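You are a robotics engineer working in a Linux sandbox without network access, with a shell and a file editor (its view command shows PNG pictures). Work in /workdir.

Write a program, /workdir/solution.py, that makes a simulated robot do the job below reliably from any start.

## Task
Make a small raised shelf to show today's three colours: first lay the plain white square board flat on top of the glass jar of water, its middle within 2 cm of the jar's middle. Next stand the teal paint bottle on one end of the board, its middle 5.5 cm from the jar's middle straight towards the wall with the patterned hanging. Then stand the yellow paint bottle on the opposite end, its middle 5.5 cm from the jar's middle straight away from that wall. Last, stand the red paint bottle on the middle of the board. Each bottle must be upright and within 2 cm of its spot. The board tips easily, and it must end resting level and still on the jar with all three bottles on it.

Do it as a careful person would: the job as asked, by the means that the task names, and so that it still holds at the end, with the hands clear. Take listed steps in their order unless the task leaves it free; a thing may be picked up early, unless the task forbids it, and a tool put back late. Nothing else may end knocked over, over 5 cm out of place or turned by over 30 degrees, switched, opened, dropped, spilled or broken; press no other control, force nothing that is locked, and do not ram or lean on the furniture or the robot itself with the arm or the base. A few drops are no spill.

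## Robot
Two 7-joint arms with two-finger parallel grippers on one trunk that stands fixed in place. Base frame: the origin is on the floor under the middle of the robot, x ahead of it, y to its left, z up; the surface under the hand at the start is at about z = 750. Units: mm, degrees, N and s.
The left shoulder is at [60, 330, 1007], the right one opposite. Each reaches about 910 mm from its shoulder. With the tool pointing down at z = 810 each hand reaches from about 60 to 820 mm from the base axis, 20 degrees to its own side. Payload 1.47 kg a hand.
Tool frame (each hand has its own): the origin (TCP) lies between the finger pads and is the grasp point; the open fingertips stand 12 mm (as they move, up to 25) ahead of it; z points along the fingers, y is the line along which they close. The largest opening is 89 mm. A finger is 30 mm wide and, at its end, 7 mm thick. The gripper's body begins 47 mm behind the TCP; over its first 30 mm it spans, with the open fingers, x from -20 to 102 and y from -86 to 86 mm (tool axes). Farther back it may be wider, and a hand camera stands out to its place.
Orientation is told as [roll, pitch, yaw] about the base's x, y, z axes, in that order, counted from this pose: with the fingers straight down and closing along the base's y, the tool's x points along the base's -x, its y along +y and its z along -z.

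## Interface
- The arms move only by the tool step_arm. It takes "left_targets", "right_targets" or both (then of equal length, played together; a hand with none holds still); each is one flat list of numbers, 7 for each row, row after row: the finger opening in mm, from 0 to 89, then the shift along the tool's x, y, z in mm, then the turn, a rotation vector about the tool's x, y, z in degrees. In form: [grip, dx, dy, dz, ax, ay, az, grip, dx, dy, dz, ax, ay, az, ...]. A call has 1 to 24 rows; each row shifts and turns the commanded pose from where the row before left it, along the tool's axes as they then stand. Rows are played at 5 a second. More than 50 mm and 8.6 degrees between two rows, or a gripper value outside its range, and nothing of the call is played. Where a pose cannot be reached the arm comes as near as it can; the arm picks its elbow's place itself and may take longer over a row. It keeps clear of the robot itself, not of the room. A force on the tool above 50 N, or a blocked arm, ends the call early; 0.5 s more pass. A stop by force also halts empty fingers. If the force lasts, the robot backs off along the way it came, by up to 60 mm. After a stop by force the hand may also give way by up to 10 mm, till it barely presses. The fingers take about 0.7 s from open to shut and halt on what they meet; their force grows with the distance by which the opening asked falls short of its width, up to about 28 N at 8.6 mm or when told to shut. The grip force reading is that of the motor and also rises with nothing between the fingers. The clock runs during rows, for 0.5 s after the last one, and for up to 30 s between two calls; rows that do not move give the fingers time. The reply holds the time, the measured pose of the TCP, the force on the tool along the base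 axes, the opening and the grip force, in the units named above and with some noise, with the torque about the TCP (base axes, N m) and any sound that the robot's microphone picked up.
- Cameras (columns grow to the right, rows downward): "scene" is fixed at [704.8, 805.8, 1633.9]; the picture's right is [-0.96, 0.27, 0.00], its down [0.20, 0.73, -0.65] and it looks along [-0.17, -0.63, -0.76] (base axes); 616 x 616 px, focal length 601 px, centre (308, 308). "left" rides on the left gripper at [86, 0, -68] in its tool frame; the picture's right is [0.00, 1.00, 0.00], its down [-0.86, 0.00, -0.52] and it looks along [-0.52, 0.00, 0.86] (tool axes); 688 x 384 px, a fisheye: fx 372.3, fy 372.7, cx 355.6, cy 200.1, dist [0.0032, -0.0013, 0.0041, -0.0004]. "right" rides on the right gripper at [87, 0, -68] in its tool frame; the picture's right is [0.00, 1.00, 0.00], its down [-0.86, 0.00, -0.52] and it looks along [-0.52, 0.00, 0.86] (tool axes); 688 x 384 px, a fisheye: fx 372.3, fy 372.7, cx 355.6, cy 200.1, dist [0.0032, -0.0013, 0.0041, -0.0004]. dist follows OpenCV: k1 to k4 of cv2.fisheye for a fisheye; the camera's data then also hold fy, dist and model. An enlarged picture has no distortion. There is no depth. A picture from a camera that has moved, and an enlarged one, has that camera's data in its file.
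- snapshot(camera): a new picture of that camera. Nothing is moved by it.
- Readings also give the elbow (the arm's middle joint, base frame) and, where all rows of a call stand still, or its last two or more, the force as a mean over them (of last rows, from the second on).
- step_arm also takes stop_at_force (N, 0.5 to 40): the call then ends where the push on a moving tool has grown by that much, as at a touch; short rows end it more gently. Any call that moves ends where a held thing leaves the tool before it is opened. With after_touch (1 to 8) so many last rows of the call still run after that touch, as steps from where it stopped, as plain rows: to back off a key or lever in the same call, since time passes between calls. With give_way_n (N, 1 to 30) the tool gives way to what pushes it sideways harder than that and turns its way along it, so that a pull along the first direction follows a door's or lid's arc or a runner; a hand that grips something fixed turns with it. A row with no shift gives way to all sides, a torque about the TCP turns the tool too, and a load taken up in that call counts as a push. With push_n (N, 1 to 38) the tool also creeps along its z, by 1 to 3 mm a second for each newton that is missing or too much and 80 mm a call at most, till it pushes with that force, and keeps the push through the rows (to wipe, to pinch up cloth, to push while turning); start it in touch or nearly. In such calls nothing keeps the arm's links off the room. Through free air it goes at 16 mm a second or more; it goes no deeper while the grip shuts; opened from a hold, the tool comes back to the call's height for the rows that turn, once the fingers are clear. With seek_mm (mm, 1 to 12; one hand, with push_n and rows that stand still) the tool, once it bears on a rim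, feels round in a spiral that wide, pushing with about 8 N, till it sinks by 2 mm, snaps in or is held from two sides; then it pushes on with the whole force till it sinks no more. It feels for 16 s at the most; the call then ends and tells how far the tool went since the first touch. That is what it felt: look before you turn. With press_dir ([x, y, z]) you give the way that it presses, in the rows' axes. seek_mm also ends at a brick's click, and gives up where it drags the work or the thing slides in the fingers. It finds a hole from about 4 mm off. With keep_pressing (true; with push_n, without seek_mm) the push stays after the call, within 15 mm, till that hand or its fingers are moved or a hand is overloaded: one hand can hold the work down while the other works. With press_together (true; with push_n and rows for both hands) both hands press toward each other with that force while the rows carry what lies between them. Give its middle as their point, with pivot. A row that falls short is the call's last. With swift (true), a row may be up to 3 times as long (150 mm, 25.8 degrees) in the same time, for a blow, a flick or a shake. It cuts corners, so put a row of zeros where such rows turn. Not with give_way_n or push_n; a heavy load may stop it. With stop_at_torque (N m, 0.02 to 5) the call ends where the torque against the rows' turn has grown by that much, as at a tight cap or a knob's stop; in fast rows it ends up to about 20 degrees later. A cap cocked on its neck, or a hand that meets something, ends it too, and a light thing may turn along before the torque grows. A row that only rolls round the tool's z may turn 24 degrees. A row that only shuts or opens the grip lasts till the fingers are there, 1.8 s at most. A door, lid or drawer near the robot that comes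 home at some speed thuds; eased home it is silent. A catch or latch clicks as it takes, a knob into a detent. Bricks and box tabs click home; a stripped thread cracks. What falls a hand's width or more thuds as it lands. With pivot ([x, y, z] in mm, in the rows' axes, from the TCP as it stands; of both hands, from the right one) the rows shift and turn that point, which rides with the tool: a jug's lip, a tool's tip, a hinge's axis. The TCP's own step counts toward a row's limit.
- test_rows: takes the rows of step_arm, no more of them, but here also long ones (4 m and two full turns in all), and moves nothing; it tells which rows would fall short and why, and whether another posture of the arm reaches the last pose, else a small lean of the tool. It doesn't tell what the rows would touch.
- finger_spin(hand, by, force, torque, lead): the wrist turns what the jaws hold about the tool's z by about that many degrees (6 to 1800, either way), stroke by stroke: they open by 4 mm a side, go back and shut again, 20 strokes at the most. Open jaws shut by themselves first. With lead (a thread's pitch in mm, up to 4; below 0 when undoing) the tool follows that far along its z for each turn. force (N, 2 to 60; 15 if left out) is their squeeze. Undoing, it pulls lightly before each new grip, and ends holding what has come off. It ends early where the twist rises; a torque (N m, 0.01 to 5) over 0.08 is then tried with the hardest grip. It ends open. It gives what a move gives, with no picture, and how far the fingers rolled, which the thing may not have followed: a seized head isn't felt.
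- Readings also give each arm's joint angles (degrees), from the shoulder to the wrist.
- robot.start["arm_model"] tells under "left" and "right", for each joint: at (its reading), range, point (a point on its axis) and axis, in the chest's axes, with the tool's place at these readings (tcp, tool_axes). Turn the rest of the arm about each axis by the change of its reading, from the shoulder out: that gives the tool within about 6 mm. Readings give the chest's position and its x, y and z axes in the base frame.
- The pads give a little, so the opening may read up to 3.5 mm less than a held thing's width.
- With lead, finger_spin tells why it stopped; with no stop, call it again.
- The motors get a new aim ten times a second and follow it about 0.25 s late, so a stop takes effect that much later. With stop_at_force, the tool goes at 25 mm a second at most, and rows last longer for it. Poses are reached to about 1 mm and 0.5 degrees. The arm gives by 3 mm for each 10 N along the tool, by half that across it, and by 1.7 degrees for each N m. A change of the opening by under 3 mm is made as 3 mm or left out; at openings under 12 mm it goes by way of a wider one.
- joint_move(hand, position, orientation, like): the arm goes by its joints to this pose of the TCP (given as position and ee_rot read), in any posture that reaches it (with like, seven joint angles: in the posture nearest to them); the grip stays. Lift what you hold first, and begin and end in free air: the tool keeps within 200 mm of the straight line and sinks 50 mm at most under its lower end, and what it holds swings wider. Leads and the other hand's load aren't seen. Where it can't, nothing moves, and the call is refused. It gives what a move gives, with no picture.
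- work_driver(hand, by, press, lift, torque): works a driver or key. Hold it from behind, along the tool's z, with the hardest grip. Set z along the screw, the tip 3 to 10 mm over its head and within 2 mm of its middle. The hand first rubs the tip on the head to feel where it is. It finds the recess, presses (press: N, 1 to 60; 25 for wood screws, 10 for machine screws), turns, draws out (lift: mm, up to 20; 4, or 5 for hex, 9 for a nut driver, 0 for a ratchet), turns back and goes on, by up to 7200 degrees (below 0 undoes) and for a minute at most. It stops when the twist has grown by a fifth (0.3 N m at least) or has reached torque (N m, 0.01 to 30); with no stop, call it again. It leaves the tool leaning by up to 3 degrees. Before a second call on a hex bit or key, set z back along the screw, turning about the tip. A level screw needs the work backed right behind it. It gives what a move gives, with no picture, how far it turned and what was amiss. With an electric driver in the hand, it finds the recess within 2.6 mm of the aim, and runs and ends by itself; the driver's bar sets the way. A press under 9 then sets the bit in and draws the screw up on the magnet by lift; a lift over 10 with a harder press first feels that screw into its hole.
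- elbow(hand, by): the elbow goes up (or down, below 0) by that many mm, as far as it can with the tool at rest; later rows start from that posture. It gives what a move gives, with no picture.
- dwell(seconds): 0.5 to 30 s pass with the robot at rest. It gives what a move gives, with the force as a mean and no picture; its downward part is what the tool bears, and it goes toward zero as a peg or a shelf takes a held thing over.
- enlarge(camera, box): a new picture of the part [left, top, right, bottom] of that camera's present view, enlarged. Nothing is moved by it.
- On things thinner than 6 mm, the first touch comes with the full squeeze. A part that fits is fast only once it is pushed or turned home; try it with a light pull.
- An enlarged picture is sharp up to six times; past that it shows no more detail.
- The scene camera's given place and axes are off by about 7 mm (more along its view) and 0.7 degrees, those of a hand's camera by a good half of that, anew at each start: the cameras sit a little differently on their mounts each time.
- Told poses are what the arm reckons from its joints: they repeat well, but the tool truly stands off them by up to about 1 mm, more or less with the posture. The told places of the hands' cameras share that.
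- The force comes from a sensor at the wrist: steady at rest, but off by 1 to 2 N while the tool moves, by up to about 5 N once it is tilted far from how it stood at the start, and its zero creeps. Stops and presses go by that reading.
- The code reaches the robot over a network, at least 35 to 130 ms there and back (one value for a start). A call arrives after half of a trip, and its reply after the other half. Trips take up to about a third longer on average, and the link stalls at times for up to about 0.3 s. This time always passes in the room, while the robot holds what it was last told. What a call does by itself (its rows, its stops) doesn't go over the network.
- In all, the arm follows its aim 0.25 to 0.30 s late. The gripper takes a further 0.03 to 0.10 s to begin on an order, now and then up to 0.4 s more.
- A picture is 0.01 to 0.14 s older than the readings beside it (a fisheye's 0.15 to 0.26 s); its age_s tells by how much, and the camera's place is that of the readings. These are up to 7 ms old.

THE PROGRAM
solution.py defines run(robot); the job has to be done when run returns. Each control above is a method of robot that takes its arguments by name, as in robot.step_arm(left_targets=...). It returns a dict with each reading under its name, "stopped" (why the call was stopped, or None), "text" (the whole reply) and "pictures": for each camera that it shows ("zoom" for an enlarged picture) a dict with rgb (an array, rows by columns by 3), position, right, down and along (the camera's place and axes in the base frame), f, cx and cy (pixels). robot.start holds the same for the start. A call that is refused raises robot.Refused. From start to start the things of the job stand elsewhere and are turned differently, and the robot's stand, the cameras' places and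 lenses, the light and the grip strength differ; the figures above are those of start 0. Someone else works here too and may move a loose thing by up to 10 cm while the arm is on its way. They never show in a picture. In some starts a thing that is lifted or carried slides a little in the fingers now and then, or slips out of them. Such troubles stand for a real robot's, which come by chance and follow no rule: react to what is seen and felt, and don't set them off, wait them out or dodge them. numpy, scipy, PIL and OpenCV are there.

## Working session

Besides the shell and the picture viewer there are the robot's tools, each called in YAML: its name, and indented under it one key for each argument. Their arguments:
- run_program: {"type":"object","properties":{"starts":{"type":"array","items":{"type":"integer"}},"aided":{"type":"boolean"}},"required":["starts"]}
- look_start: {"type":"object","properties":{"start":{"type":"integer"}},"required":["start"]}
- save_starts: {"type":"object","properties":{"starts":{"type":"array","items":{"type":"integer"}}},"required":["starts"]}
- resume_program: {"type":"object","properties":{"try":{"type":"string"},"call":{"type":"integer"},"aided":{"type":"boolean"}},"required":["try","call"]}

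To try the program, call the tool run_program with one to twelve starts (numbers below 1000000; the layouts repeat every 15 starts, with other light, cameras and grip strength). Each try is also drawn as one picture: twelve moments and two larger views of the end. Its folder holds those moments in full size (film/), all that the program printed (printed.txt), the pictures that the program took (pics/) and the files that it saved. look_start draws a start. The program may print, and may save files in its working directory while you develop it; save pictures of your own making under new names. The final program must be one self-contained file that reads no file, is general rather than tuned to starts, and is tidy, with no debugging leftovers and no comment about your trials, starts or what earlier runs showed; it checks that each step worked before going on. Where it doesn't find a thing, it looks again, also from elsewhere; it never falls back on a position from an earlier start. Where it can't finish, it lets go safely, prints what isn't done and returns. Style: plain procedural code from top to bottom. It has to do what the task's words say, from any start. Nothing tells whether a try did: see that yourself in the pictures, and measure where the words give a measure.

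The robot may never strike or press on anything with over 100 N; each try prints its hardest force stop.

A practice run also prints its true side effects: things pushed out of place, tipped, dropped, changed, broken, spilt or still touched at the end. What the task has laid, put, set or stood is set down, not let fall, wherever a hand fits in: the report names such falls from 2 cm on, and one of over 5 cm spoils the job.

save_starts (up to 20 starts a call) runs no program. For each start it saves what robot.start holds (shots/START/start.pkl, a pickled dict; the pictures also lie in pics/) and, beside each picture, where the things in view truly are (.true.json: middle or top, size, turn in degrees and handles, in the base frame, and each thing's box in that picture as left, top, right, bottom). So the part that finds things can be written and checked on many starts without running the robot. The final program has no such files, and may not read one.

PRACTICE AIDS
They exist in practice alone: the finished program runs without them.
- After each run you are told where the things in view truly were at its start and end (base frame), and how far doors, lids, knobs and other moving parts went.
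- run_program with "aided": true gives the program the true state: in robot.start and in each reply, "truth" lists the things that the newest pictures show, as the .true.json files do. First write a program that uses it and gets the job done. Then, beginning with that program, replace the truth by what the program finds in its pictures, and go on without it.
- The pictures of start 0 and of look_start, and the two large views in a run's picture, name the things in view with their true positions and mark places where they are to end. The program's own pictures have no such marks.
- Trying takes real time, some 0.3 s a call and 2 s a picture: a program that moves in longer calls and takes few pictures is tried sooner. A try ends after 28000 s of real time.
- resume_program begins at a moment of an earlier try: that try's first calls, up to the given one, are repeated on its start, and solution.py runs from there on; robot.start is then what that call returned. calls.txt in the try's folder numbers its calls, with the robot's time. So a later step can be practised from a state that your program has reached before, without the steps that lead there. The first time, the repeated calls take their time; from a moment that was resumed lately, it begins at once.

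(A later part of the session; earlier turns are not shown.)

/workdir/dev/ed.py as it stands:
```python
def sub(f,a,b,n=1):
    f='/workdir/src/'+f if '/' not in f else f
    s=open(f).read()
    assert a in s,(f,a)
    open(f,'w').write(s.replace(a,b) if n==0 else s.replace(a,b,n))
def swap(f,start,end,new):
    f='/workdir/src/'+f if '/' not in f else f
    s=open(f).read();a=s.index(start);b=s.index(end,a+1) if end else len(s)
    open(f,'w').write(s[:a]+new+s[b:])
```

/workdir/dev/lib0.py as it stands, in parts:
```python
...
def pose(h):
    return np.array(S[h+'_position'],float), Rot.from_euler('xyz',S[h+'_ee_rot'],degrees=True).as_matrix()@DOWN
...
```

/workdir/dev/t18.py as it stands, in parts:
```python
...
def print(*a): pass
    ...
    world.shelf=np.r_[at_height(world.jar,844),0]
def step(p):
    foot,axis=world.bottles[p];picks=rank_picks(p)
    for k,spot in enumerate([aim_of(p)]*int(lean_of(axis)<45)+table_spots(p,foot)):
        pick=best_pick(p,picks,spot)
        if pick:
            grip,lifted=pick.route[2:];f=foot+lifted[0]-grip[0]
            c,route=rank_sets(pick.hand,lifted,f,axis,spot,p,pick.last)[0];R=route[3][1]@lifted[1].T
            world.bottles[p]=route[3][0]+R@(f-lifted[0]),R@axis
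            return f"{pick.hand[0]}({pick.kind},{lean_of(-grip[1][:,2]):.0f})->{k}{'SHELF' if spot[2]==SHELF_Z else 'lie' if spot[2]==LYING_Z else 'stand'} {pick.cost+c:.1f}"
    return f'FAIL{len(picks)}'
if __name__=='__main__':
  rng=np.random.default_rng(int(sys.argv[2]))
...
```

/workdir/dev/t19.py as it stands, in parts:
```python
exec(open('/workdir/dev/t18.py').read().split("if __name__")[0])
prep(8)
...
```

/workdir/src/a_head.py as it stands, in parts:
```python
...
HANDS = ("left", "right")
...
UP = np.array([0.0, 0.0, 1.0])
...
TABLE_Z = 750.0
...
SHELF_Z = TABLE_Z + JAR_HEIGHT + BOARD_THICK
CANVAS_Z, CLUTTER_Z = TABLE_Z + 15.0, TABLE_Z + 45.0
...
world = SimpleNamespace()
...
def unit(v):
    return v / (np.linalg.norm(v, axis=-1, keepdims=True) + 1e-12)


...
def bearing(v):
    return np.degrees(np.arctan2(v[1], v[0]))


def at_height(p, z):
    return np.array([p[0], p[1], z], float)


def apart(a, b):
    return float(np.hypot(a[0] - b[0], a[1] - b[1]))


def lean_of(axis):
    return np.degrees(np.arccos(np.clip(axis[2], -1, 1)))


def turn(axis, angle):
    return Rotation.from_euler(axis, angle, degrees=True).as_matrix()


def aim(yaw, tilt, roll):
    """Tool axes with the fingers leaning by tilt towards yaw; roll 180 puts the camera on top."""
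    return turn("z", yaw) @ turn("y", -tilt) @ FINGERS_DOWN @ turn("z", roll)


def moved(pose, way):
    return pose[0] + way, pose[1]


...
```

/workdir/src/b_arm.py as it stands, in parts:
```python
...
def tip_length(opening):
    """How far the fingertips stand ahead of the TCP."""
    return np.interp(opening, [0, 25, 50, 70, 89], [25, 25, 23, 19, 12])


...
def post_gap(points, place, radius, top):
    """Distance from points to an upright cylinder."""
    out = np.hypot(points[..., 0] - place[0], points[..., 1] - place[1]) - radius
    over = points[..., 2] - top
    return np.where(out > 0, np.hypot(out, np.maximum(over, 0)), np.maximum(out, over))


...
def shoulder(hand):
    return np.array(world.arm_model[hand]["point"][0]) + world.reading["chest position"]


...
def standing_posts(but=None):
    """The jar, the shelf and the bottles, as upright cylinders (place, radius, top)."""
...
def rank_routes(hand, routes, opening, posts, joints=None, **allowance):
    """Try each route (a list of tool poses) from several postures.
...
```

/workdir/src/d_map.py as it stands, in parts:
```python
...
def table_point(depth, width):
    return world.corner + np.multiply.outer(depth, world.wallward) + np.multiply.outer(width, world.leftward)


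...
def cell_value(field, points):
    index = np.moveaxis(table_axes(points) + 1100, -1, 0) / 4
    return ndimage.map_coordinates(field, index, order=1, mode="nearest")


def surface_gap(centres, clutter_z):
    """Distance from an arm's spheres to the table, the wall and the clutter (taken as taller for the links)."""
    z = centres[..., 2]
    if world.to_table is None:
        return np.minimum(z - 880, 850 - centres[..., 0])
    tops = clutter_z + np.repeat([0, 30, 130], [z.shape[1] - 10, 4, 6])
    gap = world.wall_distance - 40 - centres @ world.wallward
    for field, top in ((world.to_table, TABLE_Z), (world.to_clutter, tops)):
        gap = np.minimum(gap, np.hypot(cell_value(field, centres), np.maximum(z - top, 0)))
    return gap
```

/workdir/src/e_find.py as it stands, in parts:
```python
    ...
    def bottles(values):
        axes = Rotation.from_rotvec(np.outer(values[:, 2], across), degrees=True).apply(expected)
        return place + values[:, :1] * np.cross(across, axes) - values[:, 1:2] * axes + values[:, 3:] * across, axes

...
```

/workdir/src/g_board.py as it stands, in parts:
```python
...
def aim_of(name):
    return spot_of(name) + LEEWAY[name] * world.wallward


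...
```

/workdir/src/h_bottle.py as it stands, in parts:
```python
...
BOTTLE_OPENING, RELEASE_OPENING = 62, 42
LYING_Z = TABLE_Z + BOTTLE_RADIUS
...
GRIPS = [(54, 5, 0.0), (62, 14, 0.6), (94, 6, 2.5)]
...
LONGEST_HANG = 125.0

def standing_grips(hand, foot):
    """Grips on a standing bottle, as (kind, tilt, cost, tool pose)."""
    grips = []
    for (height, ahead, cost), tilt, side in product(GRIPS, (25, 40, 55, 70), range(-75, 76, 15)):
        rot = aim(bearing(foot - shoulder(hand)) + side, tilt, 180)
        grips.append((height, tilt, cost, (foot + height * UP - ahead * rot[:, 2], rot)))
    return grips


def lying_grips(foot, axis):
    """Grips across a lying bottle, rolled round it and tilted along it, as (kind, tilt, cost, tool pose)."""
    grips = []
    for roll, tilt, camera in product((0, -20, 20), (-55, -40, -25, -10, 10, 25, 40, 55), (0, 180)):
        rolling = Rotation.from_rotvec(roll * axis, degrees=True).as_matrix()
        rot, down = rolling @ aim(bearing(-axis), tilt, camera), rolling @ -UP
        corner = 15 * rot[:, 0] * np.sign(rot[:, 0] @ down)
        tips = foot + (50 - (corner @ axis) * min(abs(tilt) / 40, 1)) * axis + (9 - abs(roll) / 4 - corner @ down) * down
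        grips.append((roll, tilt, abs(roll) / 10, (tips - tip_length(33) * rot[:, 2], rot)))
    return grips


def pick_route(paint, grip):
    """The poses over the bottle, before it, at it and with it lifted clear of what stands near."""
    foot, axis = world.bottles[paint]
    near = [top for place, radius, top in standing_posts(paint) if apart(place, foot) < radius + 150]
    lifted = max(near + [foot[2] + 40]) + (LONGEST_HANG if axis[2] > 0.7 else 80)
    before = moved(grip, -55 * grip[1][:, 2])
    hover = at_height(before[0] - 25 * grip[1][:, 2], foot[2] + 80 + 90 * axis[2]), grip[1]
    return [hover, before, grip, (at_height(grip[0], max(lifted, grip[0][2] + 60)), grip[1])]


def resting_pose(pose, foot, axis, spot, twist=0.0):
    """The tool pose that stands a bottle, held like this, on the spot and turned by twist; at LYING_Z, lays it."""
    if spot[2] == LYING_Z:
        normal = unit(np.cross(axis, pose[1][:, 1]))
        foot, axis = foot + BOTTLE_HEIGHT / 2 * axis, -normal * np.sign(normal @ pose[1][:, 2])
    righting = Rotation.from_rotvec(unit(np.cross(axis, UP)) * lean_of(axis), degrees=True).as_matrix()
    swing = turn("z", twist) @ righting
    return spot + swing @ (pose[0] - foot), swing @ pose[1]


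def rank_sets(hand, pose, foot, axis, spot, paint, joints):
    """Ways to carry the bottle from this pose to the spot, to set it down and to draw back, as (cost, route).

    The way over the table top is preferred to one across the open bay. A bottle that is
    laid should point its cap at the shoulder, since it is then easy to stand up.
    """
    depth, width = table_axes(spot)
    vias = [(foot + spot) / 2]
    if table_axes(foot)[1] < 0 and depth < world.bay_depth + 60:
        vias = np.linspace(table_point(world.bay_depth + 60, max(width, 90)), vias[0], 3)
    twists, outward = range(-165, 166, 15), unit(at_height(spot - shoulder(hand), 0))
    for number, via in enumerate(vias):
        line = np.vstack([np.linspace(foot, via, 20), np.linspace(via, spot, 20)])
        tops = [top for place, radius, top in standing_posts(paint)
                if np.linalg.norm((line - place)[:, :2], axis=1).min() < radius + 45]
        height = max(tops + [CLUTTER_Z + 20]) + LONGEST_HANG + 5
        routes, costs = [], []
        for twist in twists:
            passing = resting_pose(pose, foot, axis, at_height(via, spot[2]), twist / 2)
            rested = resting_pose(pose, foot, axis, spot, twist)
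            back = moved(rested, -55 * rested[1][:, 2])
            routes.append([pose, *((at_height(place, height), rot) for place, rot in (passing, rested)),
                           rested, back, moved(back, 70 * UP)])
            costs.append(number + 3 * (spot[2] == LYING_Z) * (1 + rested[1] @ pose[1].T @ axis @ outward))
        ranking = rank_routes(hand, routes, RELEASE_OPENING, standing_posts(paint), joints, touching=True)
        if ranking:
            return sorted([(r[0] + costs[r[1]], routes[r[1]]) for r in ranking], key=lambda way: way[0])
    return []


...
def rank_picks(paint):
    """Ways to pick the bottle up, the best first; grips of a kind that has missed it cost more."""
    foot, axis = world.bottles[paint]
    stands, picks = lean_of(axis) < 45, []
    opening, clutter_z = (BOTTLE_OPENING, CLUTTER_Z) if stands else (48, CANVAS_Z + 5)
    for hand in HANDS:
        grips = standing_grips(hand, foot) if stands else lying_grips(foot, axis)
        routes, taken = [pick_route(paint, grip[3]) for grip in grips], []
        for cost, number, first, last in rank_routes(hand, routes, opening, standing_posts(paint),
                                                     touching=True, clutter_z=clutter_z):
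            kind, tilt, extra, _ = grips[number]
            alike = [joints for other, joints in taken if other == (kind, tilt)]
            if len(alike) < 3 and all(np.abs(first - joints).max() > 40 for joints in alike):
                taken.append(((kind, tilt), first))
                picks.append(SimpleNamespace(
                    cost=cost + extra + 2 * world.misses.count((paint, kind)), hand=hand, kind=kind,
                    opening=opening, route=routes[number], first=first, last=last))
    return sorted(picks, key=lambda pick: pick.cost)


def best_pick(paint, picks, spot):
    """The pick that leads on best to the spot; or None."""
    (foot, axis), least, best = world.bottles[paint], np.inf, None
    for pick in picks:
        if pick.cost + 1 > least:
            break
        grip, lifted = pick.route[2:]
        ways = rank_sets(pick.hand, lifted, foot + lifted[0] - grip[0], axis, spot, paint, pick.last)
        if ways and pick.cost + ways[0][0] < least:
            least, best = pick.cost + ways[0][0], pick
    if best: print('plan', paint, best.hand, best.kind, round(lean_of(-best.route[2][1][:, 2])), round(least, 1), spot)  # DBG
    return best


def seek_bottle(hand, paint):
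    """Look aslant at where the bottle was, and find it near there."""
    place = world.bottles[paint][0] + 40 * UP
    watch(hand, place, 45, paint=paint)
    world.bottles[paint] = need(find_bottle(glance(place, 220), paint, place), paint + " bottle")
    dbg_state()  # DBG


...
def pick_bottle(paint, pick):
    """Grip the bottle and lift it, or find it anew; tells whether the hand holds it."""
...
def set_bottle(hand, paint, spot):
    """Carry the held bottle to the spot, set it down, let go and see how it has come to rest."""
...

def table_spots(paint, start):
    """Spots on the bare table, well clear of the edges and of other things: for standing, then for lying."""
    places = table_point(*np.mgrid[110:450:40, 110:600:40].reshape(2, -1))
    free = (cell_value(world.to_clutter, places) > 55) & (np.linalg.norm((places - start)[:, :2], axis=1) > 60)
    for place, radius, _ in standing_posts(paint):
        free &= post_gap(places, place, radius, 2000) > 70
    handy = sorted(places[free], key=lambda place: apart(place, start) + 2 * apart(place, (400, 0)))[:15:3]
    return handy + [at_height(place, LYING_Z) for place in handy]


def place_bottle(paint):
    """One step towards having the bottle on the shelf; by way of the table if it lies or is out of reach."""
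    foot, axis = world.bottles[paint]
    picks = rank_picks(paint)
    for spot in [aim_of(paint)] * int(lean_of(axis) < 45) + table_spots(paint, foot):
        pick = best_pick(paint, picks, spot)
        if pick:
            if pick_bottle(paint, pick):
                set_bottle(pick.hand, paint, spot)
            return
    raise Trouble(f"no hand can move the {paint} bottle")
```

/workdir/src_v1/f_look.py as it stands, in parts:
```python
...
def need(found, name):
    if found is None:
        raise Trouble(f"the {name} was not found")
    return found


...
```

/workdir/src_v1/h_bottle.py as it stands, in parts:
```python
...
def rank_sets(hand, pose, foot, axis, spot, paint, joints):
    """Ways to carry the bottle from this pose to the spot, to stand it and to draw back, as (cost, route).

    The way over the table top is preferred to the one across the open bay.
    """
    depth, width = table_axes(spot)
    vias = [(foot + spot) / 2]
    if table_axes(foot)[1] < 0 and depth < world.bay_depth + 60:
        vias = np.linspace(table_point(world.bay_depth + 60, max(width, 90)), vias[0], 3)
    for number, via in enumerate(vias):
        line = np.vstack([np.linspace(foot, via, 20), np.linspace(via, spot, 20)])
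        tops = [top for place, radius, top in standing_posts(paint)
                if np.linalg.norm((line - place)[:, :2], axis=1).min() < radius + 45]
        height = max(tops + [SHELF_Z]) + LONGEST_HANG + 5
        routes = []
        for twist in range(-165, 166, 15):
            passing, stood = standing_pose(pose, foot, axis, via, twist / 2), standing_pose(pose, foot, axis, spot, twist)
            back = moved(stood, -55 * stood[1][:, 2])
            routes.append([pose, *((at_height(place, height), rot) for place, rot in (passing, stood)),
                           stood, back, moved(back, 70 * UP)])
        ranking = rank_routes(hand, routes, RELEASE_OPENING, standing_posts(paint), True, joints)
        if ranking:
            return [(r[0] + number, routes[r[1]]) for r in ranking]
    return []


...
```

```bash
cd /workdir && python3 - <<'EOF'
exec(open('/workdir/dev/ed.py').read())
sub('d_map.py','tops = clutter_z + np.repeat([0, 30, 130], [z.shape[1] - 10, 4, 6])','tops = TABLE_Z + (clutter_z - TABLE_Z) * np.repeat([1, 1.7, 3.9], [z.shape[1] - 10, 4, 6])')
swap('h_bottle.py','def standing_grips','def resting_pose','''def standing_grips(hand, foot):
    """Grips on a standing bottle, as (kind, tilt, cost, opening, tool pose)."""
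    grips = []
    for (height, ahead, cost), tilt, side in product(GRIPS, (25, 40, 55, 70), range(-75, 76, 15)):
        rot = aim(bearing(foot - shoulder(hand)) + side, tilt, 180)
        grips.append((height, tilt, cost, BOTTLE_OPENING, (foot + height * UP - ahead * rot[:, 2], rot)))
    return grips


def lying_grips(foot, axis):
    """Grips across a lying bottle, tilted along it; to gain reach also rolled round it, or askew so that it turns."""
    grips = []
    for (roll, skew), height, tilt, camera in product(
            ((0, 0), (-22, 0), (22, 0), (0, -25), (0, 25), (0, -45), (0, 45)), (50, 25),
            (-55, -40, -25, -10, 10, 25, 40, 55), (0, 180)):
        rolling, along = Rotation.from_rotvec(roll * axis, degrees=True).as_matrix(), turn("z", skew) @ axis
        rot, down = rolling @ aim(bearing(-along), tilt, camera), rolling @ -UP
        corner = 15 * rot[:, 0] * np.sign(rot[:, 0] @ down)
        tips = (foot + height * axis - (corner @ along) * min(abs(tilt) / 40, 1) * along
                + (9 - abs(roll) / 4 - corner @ down) * down)
        cost = abs(roll) / 11 + abs(skew) / 8 + (50 - height) / 12
        grips.append(((roll, skew), (tilt, height), cost, 46 + 0.8 * abs(skew), (tips - tip_length(33) * rot[:, 2], rot)))
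    return grips


def pick_route(hand, paint, grip):
    """The poses over the bottle, before it, at it, with it lifted a little, and clear of what stands near."""
    foot, axis = world.bottles[paint]
    near = [top for place, radius, top in standing_posts(paint) if apart(place, foot) < radius + 150]
    clear = max(near + [foot[2] + 40]) + (LONGEST_HANG if axis[2] > 0.7 else 80)
    before = moved(grip, -55 * grip[1][:, 2])
    hover = at_height(before[0] - 25 * grip[1][:, 2], foot[2] + 80 + 90 * axis[2])
    lifted = at_height(grip[0] + 15 * unit(shoulder(hand) - foot), max(clear, grip[0][2] + 60))
    return [(hover, grip[1]), before, grip, (lifted, grip[1])]


''')
sub('h_bottle.py','''    """The poses over the bottle, before it, at it, with it lifted a little, and clear of what stands near."""''','''    """The poses over the bottle, before it, at it, and with it lifted clear of what stands near."""''')
sub('h_bottle.py','''    The way over the table top is preferred to one across the open bay. A bottle that is
    laid should point its cap at the shoulder, since it is then easy to stand up.
''','''    The way over the table top is preferred to one across the open bay.
''')
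sub('h_bottle.py','''    twists, outward = range(-165, 166, 15), unit(at_height(spot - shoulder(hand), 0))
''','')
sub('h_bottle.py','for twist in twists:','for twist in range(-165, 166, 15):')
sub('h_bottle.py','''costs.append(number + 3 * (spot[2] == LYING_Z) * (1 + rested[1] @ pose[1].T @ axis @ outward))''',
'''costs.append(number + (spot[2] == LYING_Z) * awkwardness(spot, rested[1] @ pose[1].T @ axis))''')
sub('h_bottle.py','''def rank_sets(''','''def awkwardness(middle, axis):
    """A cost for leaving a bottle lying like this: how far a wrist has to stretch to stand it up."""
    wrist = middle + 150 * axis + 180 * UP
    return max(min(np.linalg.norm(wrist - shoulder(hand)) for hand in HANDS) - 560, 0) / 12


def rank_sets(''')
sub('h_bottle.py','''    opening, clutter_z = (BOTTLE_OPENING, CLUTTER_Z) if stands else (48, CANVAS_Z + 5)
''','')
sub('h_bottle.py','''        routes, taken = [pick_route(paint, grip[3]) for grip in grips], []
        for cost, number, first, last in rank_routes(hand, routes, opening, standing_posts(paint),
                                                     touching=True, clutter_z=clutter_z):
            kind, tilt, extra, _ = grips[number]''','''        routes, taken = [pick_route(hand, paint, grip[-1]) for grip in grips], []
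        for cost, number, first, last in rank_routes(hand, routes, BOTTLE_OPENING, standing_posts(paint), touching=True,
                                                     clutter_z=CLUTTER_Z if stands else CANVAS_Z + 5):
            kind, tilt, extra, opening, _ = grips[number]''')
swap('h_bottle.py','def best_pick','def seek_bottle','''def best_move(paint, picks, spots):
    """The best of these picks and of these spots to lead on to; or None."""
    (foot, axis), least, best = world.bottles[paint], np.inf, None
    for pick, spot in product(picks, spots):
        if pick.cost + 2 > least:
            break
        grip, lifted = pick.route[2:]
        ways = rank_sets(pick.hand, lifted, foot + lifted[0] - grip[0], axis, spot, paint, pick.last)
        if ways and pick.cost + ways[0][0] < least:
            least, best = pick.cost + ways[0][0], (pick, spot)
    if best: print('plan', paint, best[0].hand, best[0].kind, round(lean_of(-best[0].route[2][1][:, 2])), round(least, 1), best[1])  # DBG
    return best


''')
swap('h_bottle.py','def table_spots',None,'''def table_spots(paint, start):
    """Spots on the bare table, well clear of the edges, of other things and of each other; the handiest first."""
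    places = table_point(*np.mgrid[80:450:20, 80:600:20].reshape(2, -1))
    free = (cell_value(world.to_clutter, places) > 55) & (np.linalg.norm((places - start)[:, :2], axis=1) > 60)
    for place, radius, _ in standing_posts(paint):
        free &= post_gap(places, place, radius, 2000) > 65
    spots = []
    for place in sorted(places[free], key=lambda place: apart(place, start) + 2 * apart(place, (400, 0))):
        if all(apart(place, spot) > 100 for spot in spots):
            spots.append(place)
    return spots[:4]


def plan_move(paint):
    """A pick and a spot: on the shelf if that can be done, else standing on the table, else lying more handily."""
    foot, axis = world.bottles[paint]
    picks, spots = rank_picks(paint), table_spots(paint, foot)
    return (lean_of(axis) < 45 and best_move(paint, picks, [aim_of(paint)]) or best_move(paint, picks, spots)
            or lean_of(axis) >= 45 and best_move(paint, picks, [at_height(spot, LYING_Z) for spot in spots]) or None)


def place_bottle(paint):
    """One step towards having the bottle on the shelf."""
    pick, spot = need(plan_move(paint), f"way to move the {paint} bottle")
    if pick_bottle(paint, pick):
        set_bottle(pick.hand, paint, spot)


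''')
swap('/workdir/dev/t18.py','def step','if __name__','''def step(p):
    foot,axis=world.bottles[p];pl=plan_move(p)
    if not pl: return f'FAIL{len(rank_picks(p))}'
    pick,spot=pl
    grip,lifted=pick.route[2:];f=foot+lifted[0]-grip[0]
    c,route=rank_sets(pick.hand,lifted,f,axis,spot,p,pick.last)[0];R=route[3][1]@lifted[1].T
    world.bottles[p]=route[3][0]+R@(f-lifted[0]),R@axis
    return f"{pick.hand[0]}({pick.kind},{lean_of(-grip[1][:,2]):.0f})->{'SHELF' if spot[2]==SHELF_Z else 'lie' if spot[2]==LYING_Z else 'stand'}{spot[:2]} {pick.cost+c:.1f}"
''')
EOF
export OMP_NUM_THREADS=1; (timeout 570 python3 dev/t18.py 6 0 9 12 > /tmp/a0 2>&1 &  timeout 570 python3 dev/t18.py 6 1 1 8 > /tmp/a1 2>&1; wait); cat /tmp/a0 /tmp/a1
```

```text
9 teal r 810 rel 46 ['r((-22, 0),24)->stand[ 498. -154.] 13.8', 'l(54,25)->SHELF[ 357. -159.] 2.7'] 39
9 yellow r 867 rel 40 ['r((-22, 0),45)->lie[478. -54.] 13.5', 'r((0, 0),25)->stand[418. 106.] 4.9', 'l(54,25)->SHELF[ 253. -159.] 2.2'] 34
9 red r 642 rel 160 ['r((0, 0),55)->stand[558. -94.] 6.0', 'l(62,25)->SHELF[ 305. -159.] 4.7'] 34
9 teal r 760 rel 125 ['r((0, 0),55)->stand[578. -74.] 5.3', 'l(54,25)->SHELF[ 357. -159.] 2.6'] 11
9 yellow r 784 rel -108 ['r((0, -25),55)->stand[498.  26.] 8.5', 'l(54,25)->SHELF[ 253. -159.] 2.4'] 14
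9 red r 732 rel -63 ['r((22, 0),24)->stand[558. -94.] 11.2', 'l(62,25)->SHELF[ 305. -159.] 4.7'] 106
12 teal r 811 rel 42 ['r((-22, 0),24)->stand[673.  23.] 16.6', 'l(54,25)->SHELF[724. 160.] 2.8'] 26
12 yellow r 680 rel -178 ['r((0, 25),55)->stand[673.  23.] 9.5', 'l(54,55)->SHELF[650. 233.] 3.0'] 21
12 red r 689 rel 66 ['r((-22, 0),33)->stand[673.  23.] 6.8', 'l(62,25)->SHELF[687. 197.] 5.4'] 28
12 teal r 768 rel 78 ['r((-22, 0),24)->stand[673.  23.] 8.9', 'l(54,25)->SHELF[724. 160.] 2.8'] 16
12 yellow r 817 rel 2 ['r((0, 0),40)->lie[673.  23.] 9.9', 'l((0, 0),10)->lie[729.  23.] 12.4', 'r((-22, 0),33)->stand[673.  23.] 7.0', 'l(54,55)->SHELF[650. 233.] 3.0'] 191
1 teal r 835 rel 1 ['r((0, -45),40)->lie[815.  69.] 38.4', 'FAIL3'] 30
1 yellow r 684 rel 163 ['FAIL42'] 42
1 red r 641 rel 110 ['l((0, 25),55)->stand[700. 266.] 12.6', 'l(62,25)->SHELF[634. 106.] 5.6'] 154
1 teal r 790 rel -59 ['FAIL0'] 2
1 yellow r 790 rel -13 ['FAIL84'] 102
1 red r 650 rel -106 ['FAIL202'] 210
8 teal r 714 rel 165 ['r((0, 0),55)->stand[358. -76.] 6.3', 'l(54,25)->SHELF[567. -11.] 3.0'] 16
8 yellow r 829 rel -72 ['FAIL0'] 2
```

```bash
cd /workdir && ls -la . src dev && wc -l src/* && cat build.sh
```

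```text
.:
total 124
drwxr-xr-x 10 agent agent  4096 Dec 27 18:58 .
drwxr-xr-x 22 root  root   4096 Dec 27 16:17 ..
-rwxr-xr-x  1 agent agent   353 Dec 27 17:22 build.sh
drwxr-xr-x  2 agent agent  4096 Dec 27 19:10 dev
drwxr-xr-x  2 agent agent  4096 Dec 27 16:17 pics
drwxr-xr-x 33 agent agent  4096 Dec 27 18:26 runs
drwxr-xr-x 17 agent agent  4096 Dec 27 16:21 shots
-rw-r--r--  1 agent agent 80227 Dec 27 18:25 solution.py
drwxr-xr-x  2 agent agent  4096 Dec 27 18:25 src
drwxr-xr-x  2 agent agent  4096 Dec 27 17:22 src_v0
drwxr-xr-x  2 agent agent  4096 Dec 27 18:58 src_v1
drwxr-xr-x  3 agent agent  4096 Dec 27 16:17 start0

dev:
total 12936
drwxr-xr-x  2 agent agent    4096 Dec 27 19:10 .
drwxr-xr-x 10 agent agent    4096 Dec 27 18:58 ..
-rw-r--r--  1 agent agent     997 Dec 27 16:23 common.py
-rw-r--r--  1 agent agent    2765 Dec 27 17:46 dbg.py
-rw-r--r--  1 agent agent    1567 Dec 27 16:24 e1.py
-rw-r--r--  1 agent agent    2590 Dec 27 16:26 e2.py
-rw-r--r--  1 agent agent    1741 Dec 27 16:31 e3.py
-rw-r--r--  1 agent agent    1475 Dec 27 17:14 e4.py
-rw-r--r--  1 agent agent     369 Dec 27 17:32 ed.py
-rw-r--r--  1 agent agent    2827 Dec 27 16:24 lib0.py
-rw-r--r--  1 agent agent 4297851 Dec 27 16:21 m0.png
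-rw-r--r--  1 agent agent 4145788 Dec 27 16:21 m1.png
-rw-r--r--  1 agent agent 2076385 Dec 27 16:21 m2.png
-rw-r--r--  1 agent agent     726 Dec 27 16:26 mont.py
-rw-r--r--  1 agent agent 2581837 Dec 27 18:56 o.png
-rw-r--r--  1 agent agent     849 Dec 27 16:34 off.py
-rw-r--r--  1 agent agent    2274 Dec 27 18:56 ov.py
-rw-r--r--  1 agent agent     511 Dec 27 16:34 t1.py
-rw-r--r--  1 agent agent     674 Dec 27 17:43 t10.py
-rw-r--r--  1 agent agent     979 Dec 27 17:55 t11.py
-rw-r--r--  1 agent agent    1070 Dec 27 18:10 t12.py
-rw-r--r--  1 agent agent    1014 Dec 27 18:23 t13.py
-rw-r--r--  1 agent agent     556 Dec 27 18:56 t14.py
-rw-r--r--  1 agent agent     452 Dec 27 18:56 t15.py
-rw-r--r--  1 agent agent     236 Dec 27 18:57 t16.py
-rw-r--r--  1 agent agent     982 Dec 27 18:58 t17.py
-rw-r--r--  1 agent agent    2374 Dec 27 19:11 t18.py
-rw-r--r--  1 agent agent     522 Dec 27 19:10 t19.py
-rw-r--r--  1 agent agent     616 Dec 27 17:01 t2.py
-rw-r--r--  1 agent agent     796 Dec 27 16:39 t3.py
-rw-r--r--  1 agent agent     888 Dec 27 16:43 t4.py
-rw-r--r--  1 agent agent     945 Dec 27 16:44 t5.py
-rw-r--r--  1 agent agent    1343 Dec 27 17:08 t6.py
-rw-r--r--  1 agent agent    1375 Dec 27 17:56 t7.py
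-rw-r--r--  1 agent agent    1249 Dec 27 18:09 t8.py
-rw-r--r--  1 agent agent    1098 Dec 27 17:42 t9.py
-rw-r--r--  1 agent agent     819 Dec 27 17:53 vw.py

src:
total 108
drwxr-xr-x  2 agent agent  4096 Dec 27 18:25 .
drwxr-xr-x 10 agent agent  4096 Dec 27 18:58 ..
-rw-r--r--  1 agent agent  2445 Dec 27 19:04 a_head.py
-rw-r--r--  1 agent agent 14879 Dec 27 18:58 b_arm.py
-rw-r--r--  1 agent agent 10172 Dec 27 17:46 c_cam.py
-rw-r--r--  1 agent agent  6615 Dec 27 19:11 d_map.py
-rw-r--r--  1 agent agent 12925 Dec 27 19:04 e_find.py
-rw-r--r--  1 agent agent  4468 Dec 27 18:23 f_look.py
-rw-r--r--  1 agent agent 12621 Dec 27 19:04 g_board.py
-rw-r--r--  1 agent agent 13492 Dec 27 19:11 h_bottle.py
-rw-r--r--  1 agent agent  3352 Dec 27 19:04 i_run.py
   84 src/a_head.py
  332 src/b_arm.py
  208 src/c_cam.py
  124 src/d_map.py
  255 src/e_find.py
  104 src/f_look.py
  259 src/g_board.py
  272 src/h_bottle.py
   82 src/i_run.py
 1720 total
#!/bin/bash
cd /workdir
if [ "$1" = final ]; then cat src/[a-y]_*.py | grep -v '# DBG$' | sed 's/except world.robot.Refused as e:/except world.robot.Refused:/' > solution.py
else cat src/[a-y]_*.py dev/dbg.py > solution.py; fi
python3 -m pyflakes solution.py 2>/dev/null; python3 -c "import ast;ast.parse(open('solution.py').read())"; wc -l solution.py
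```

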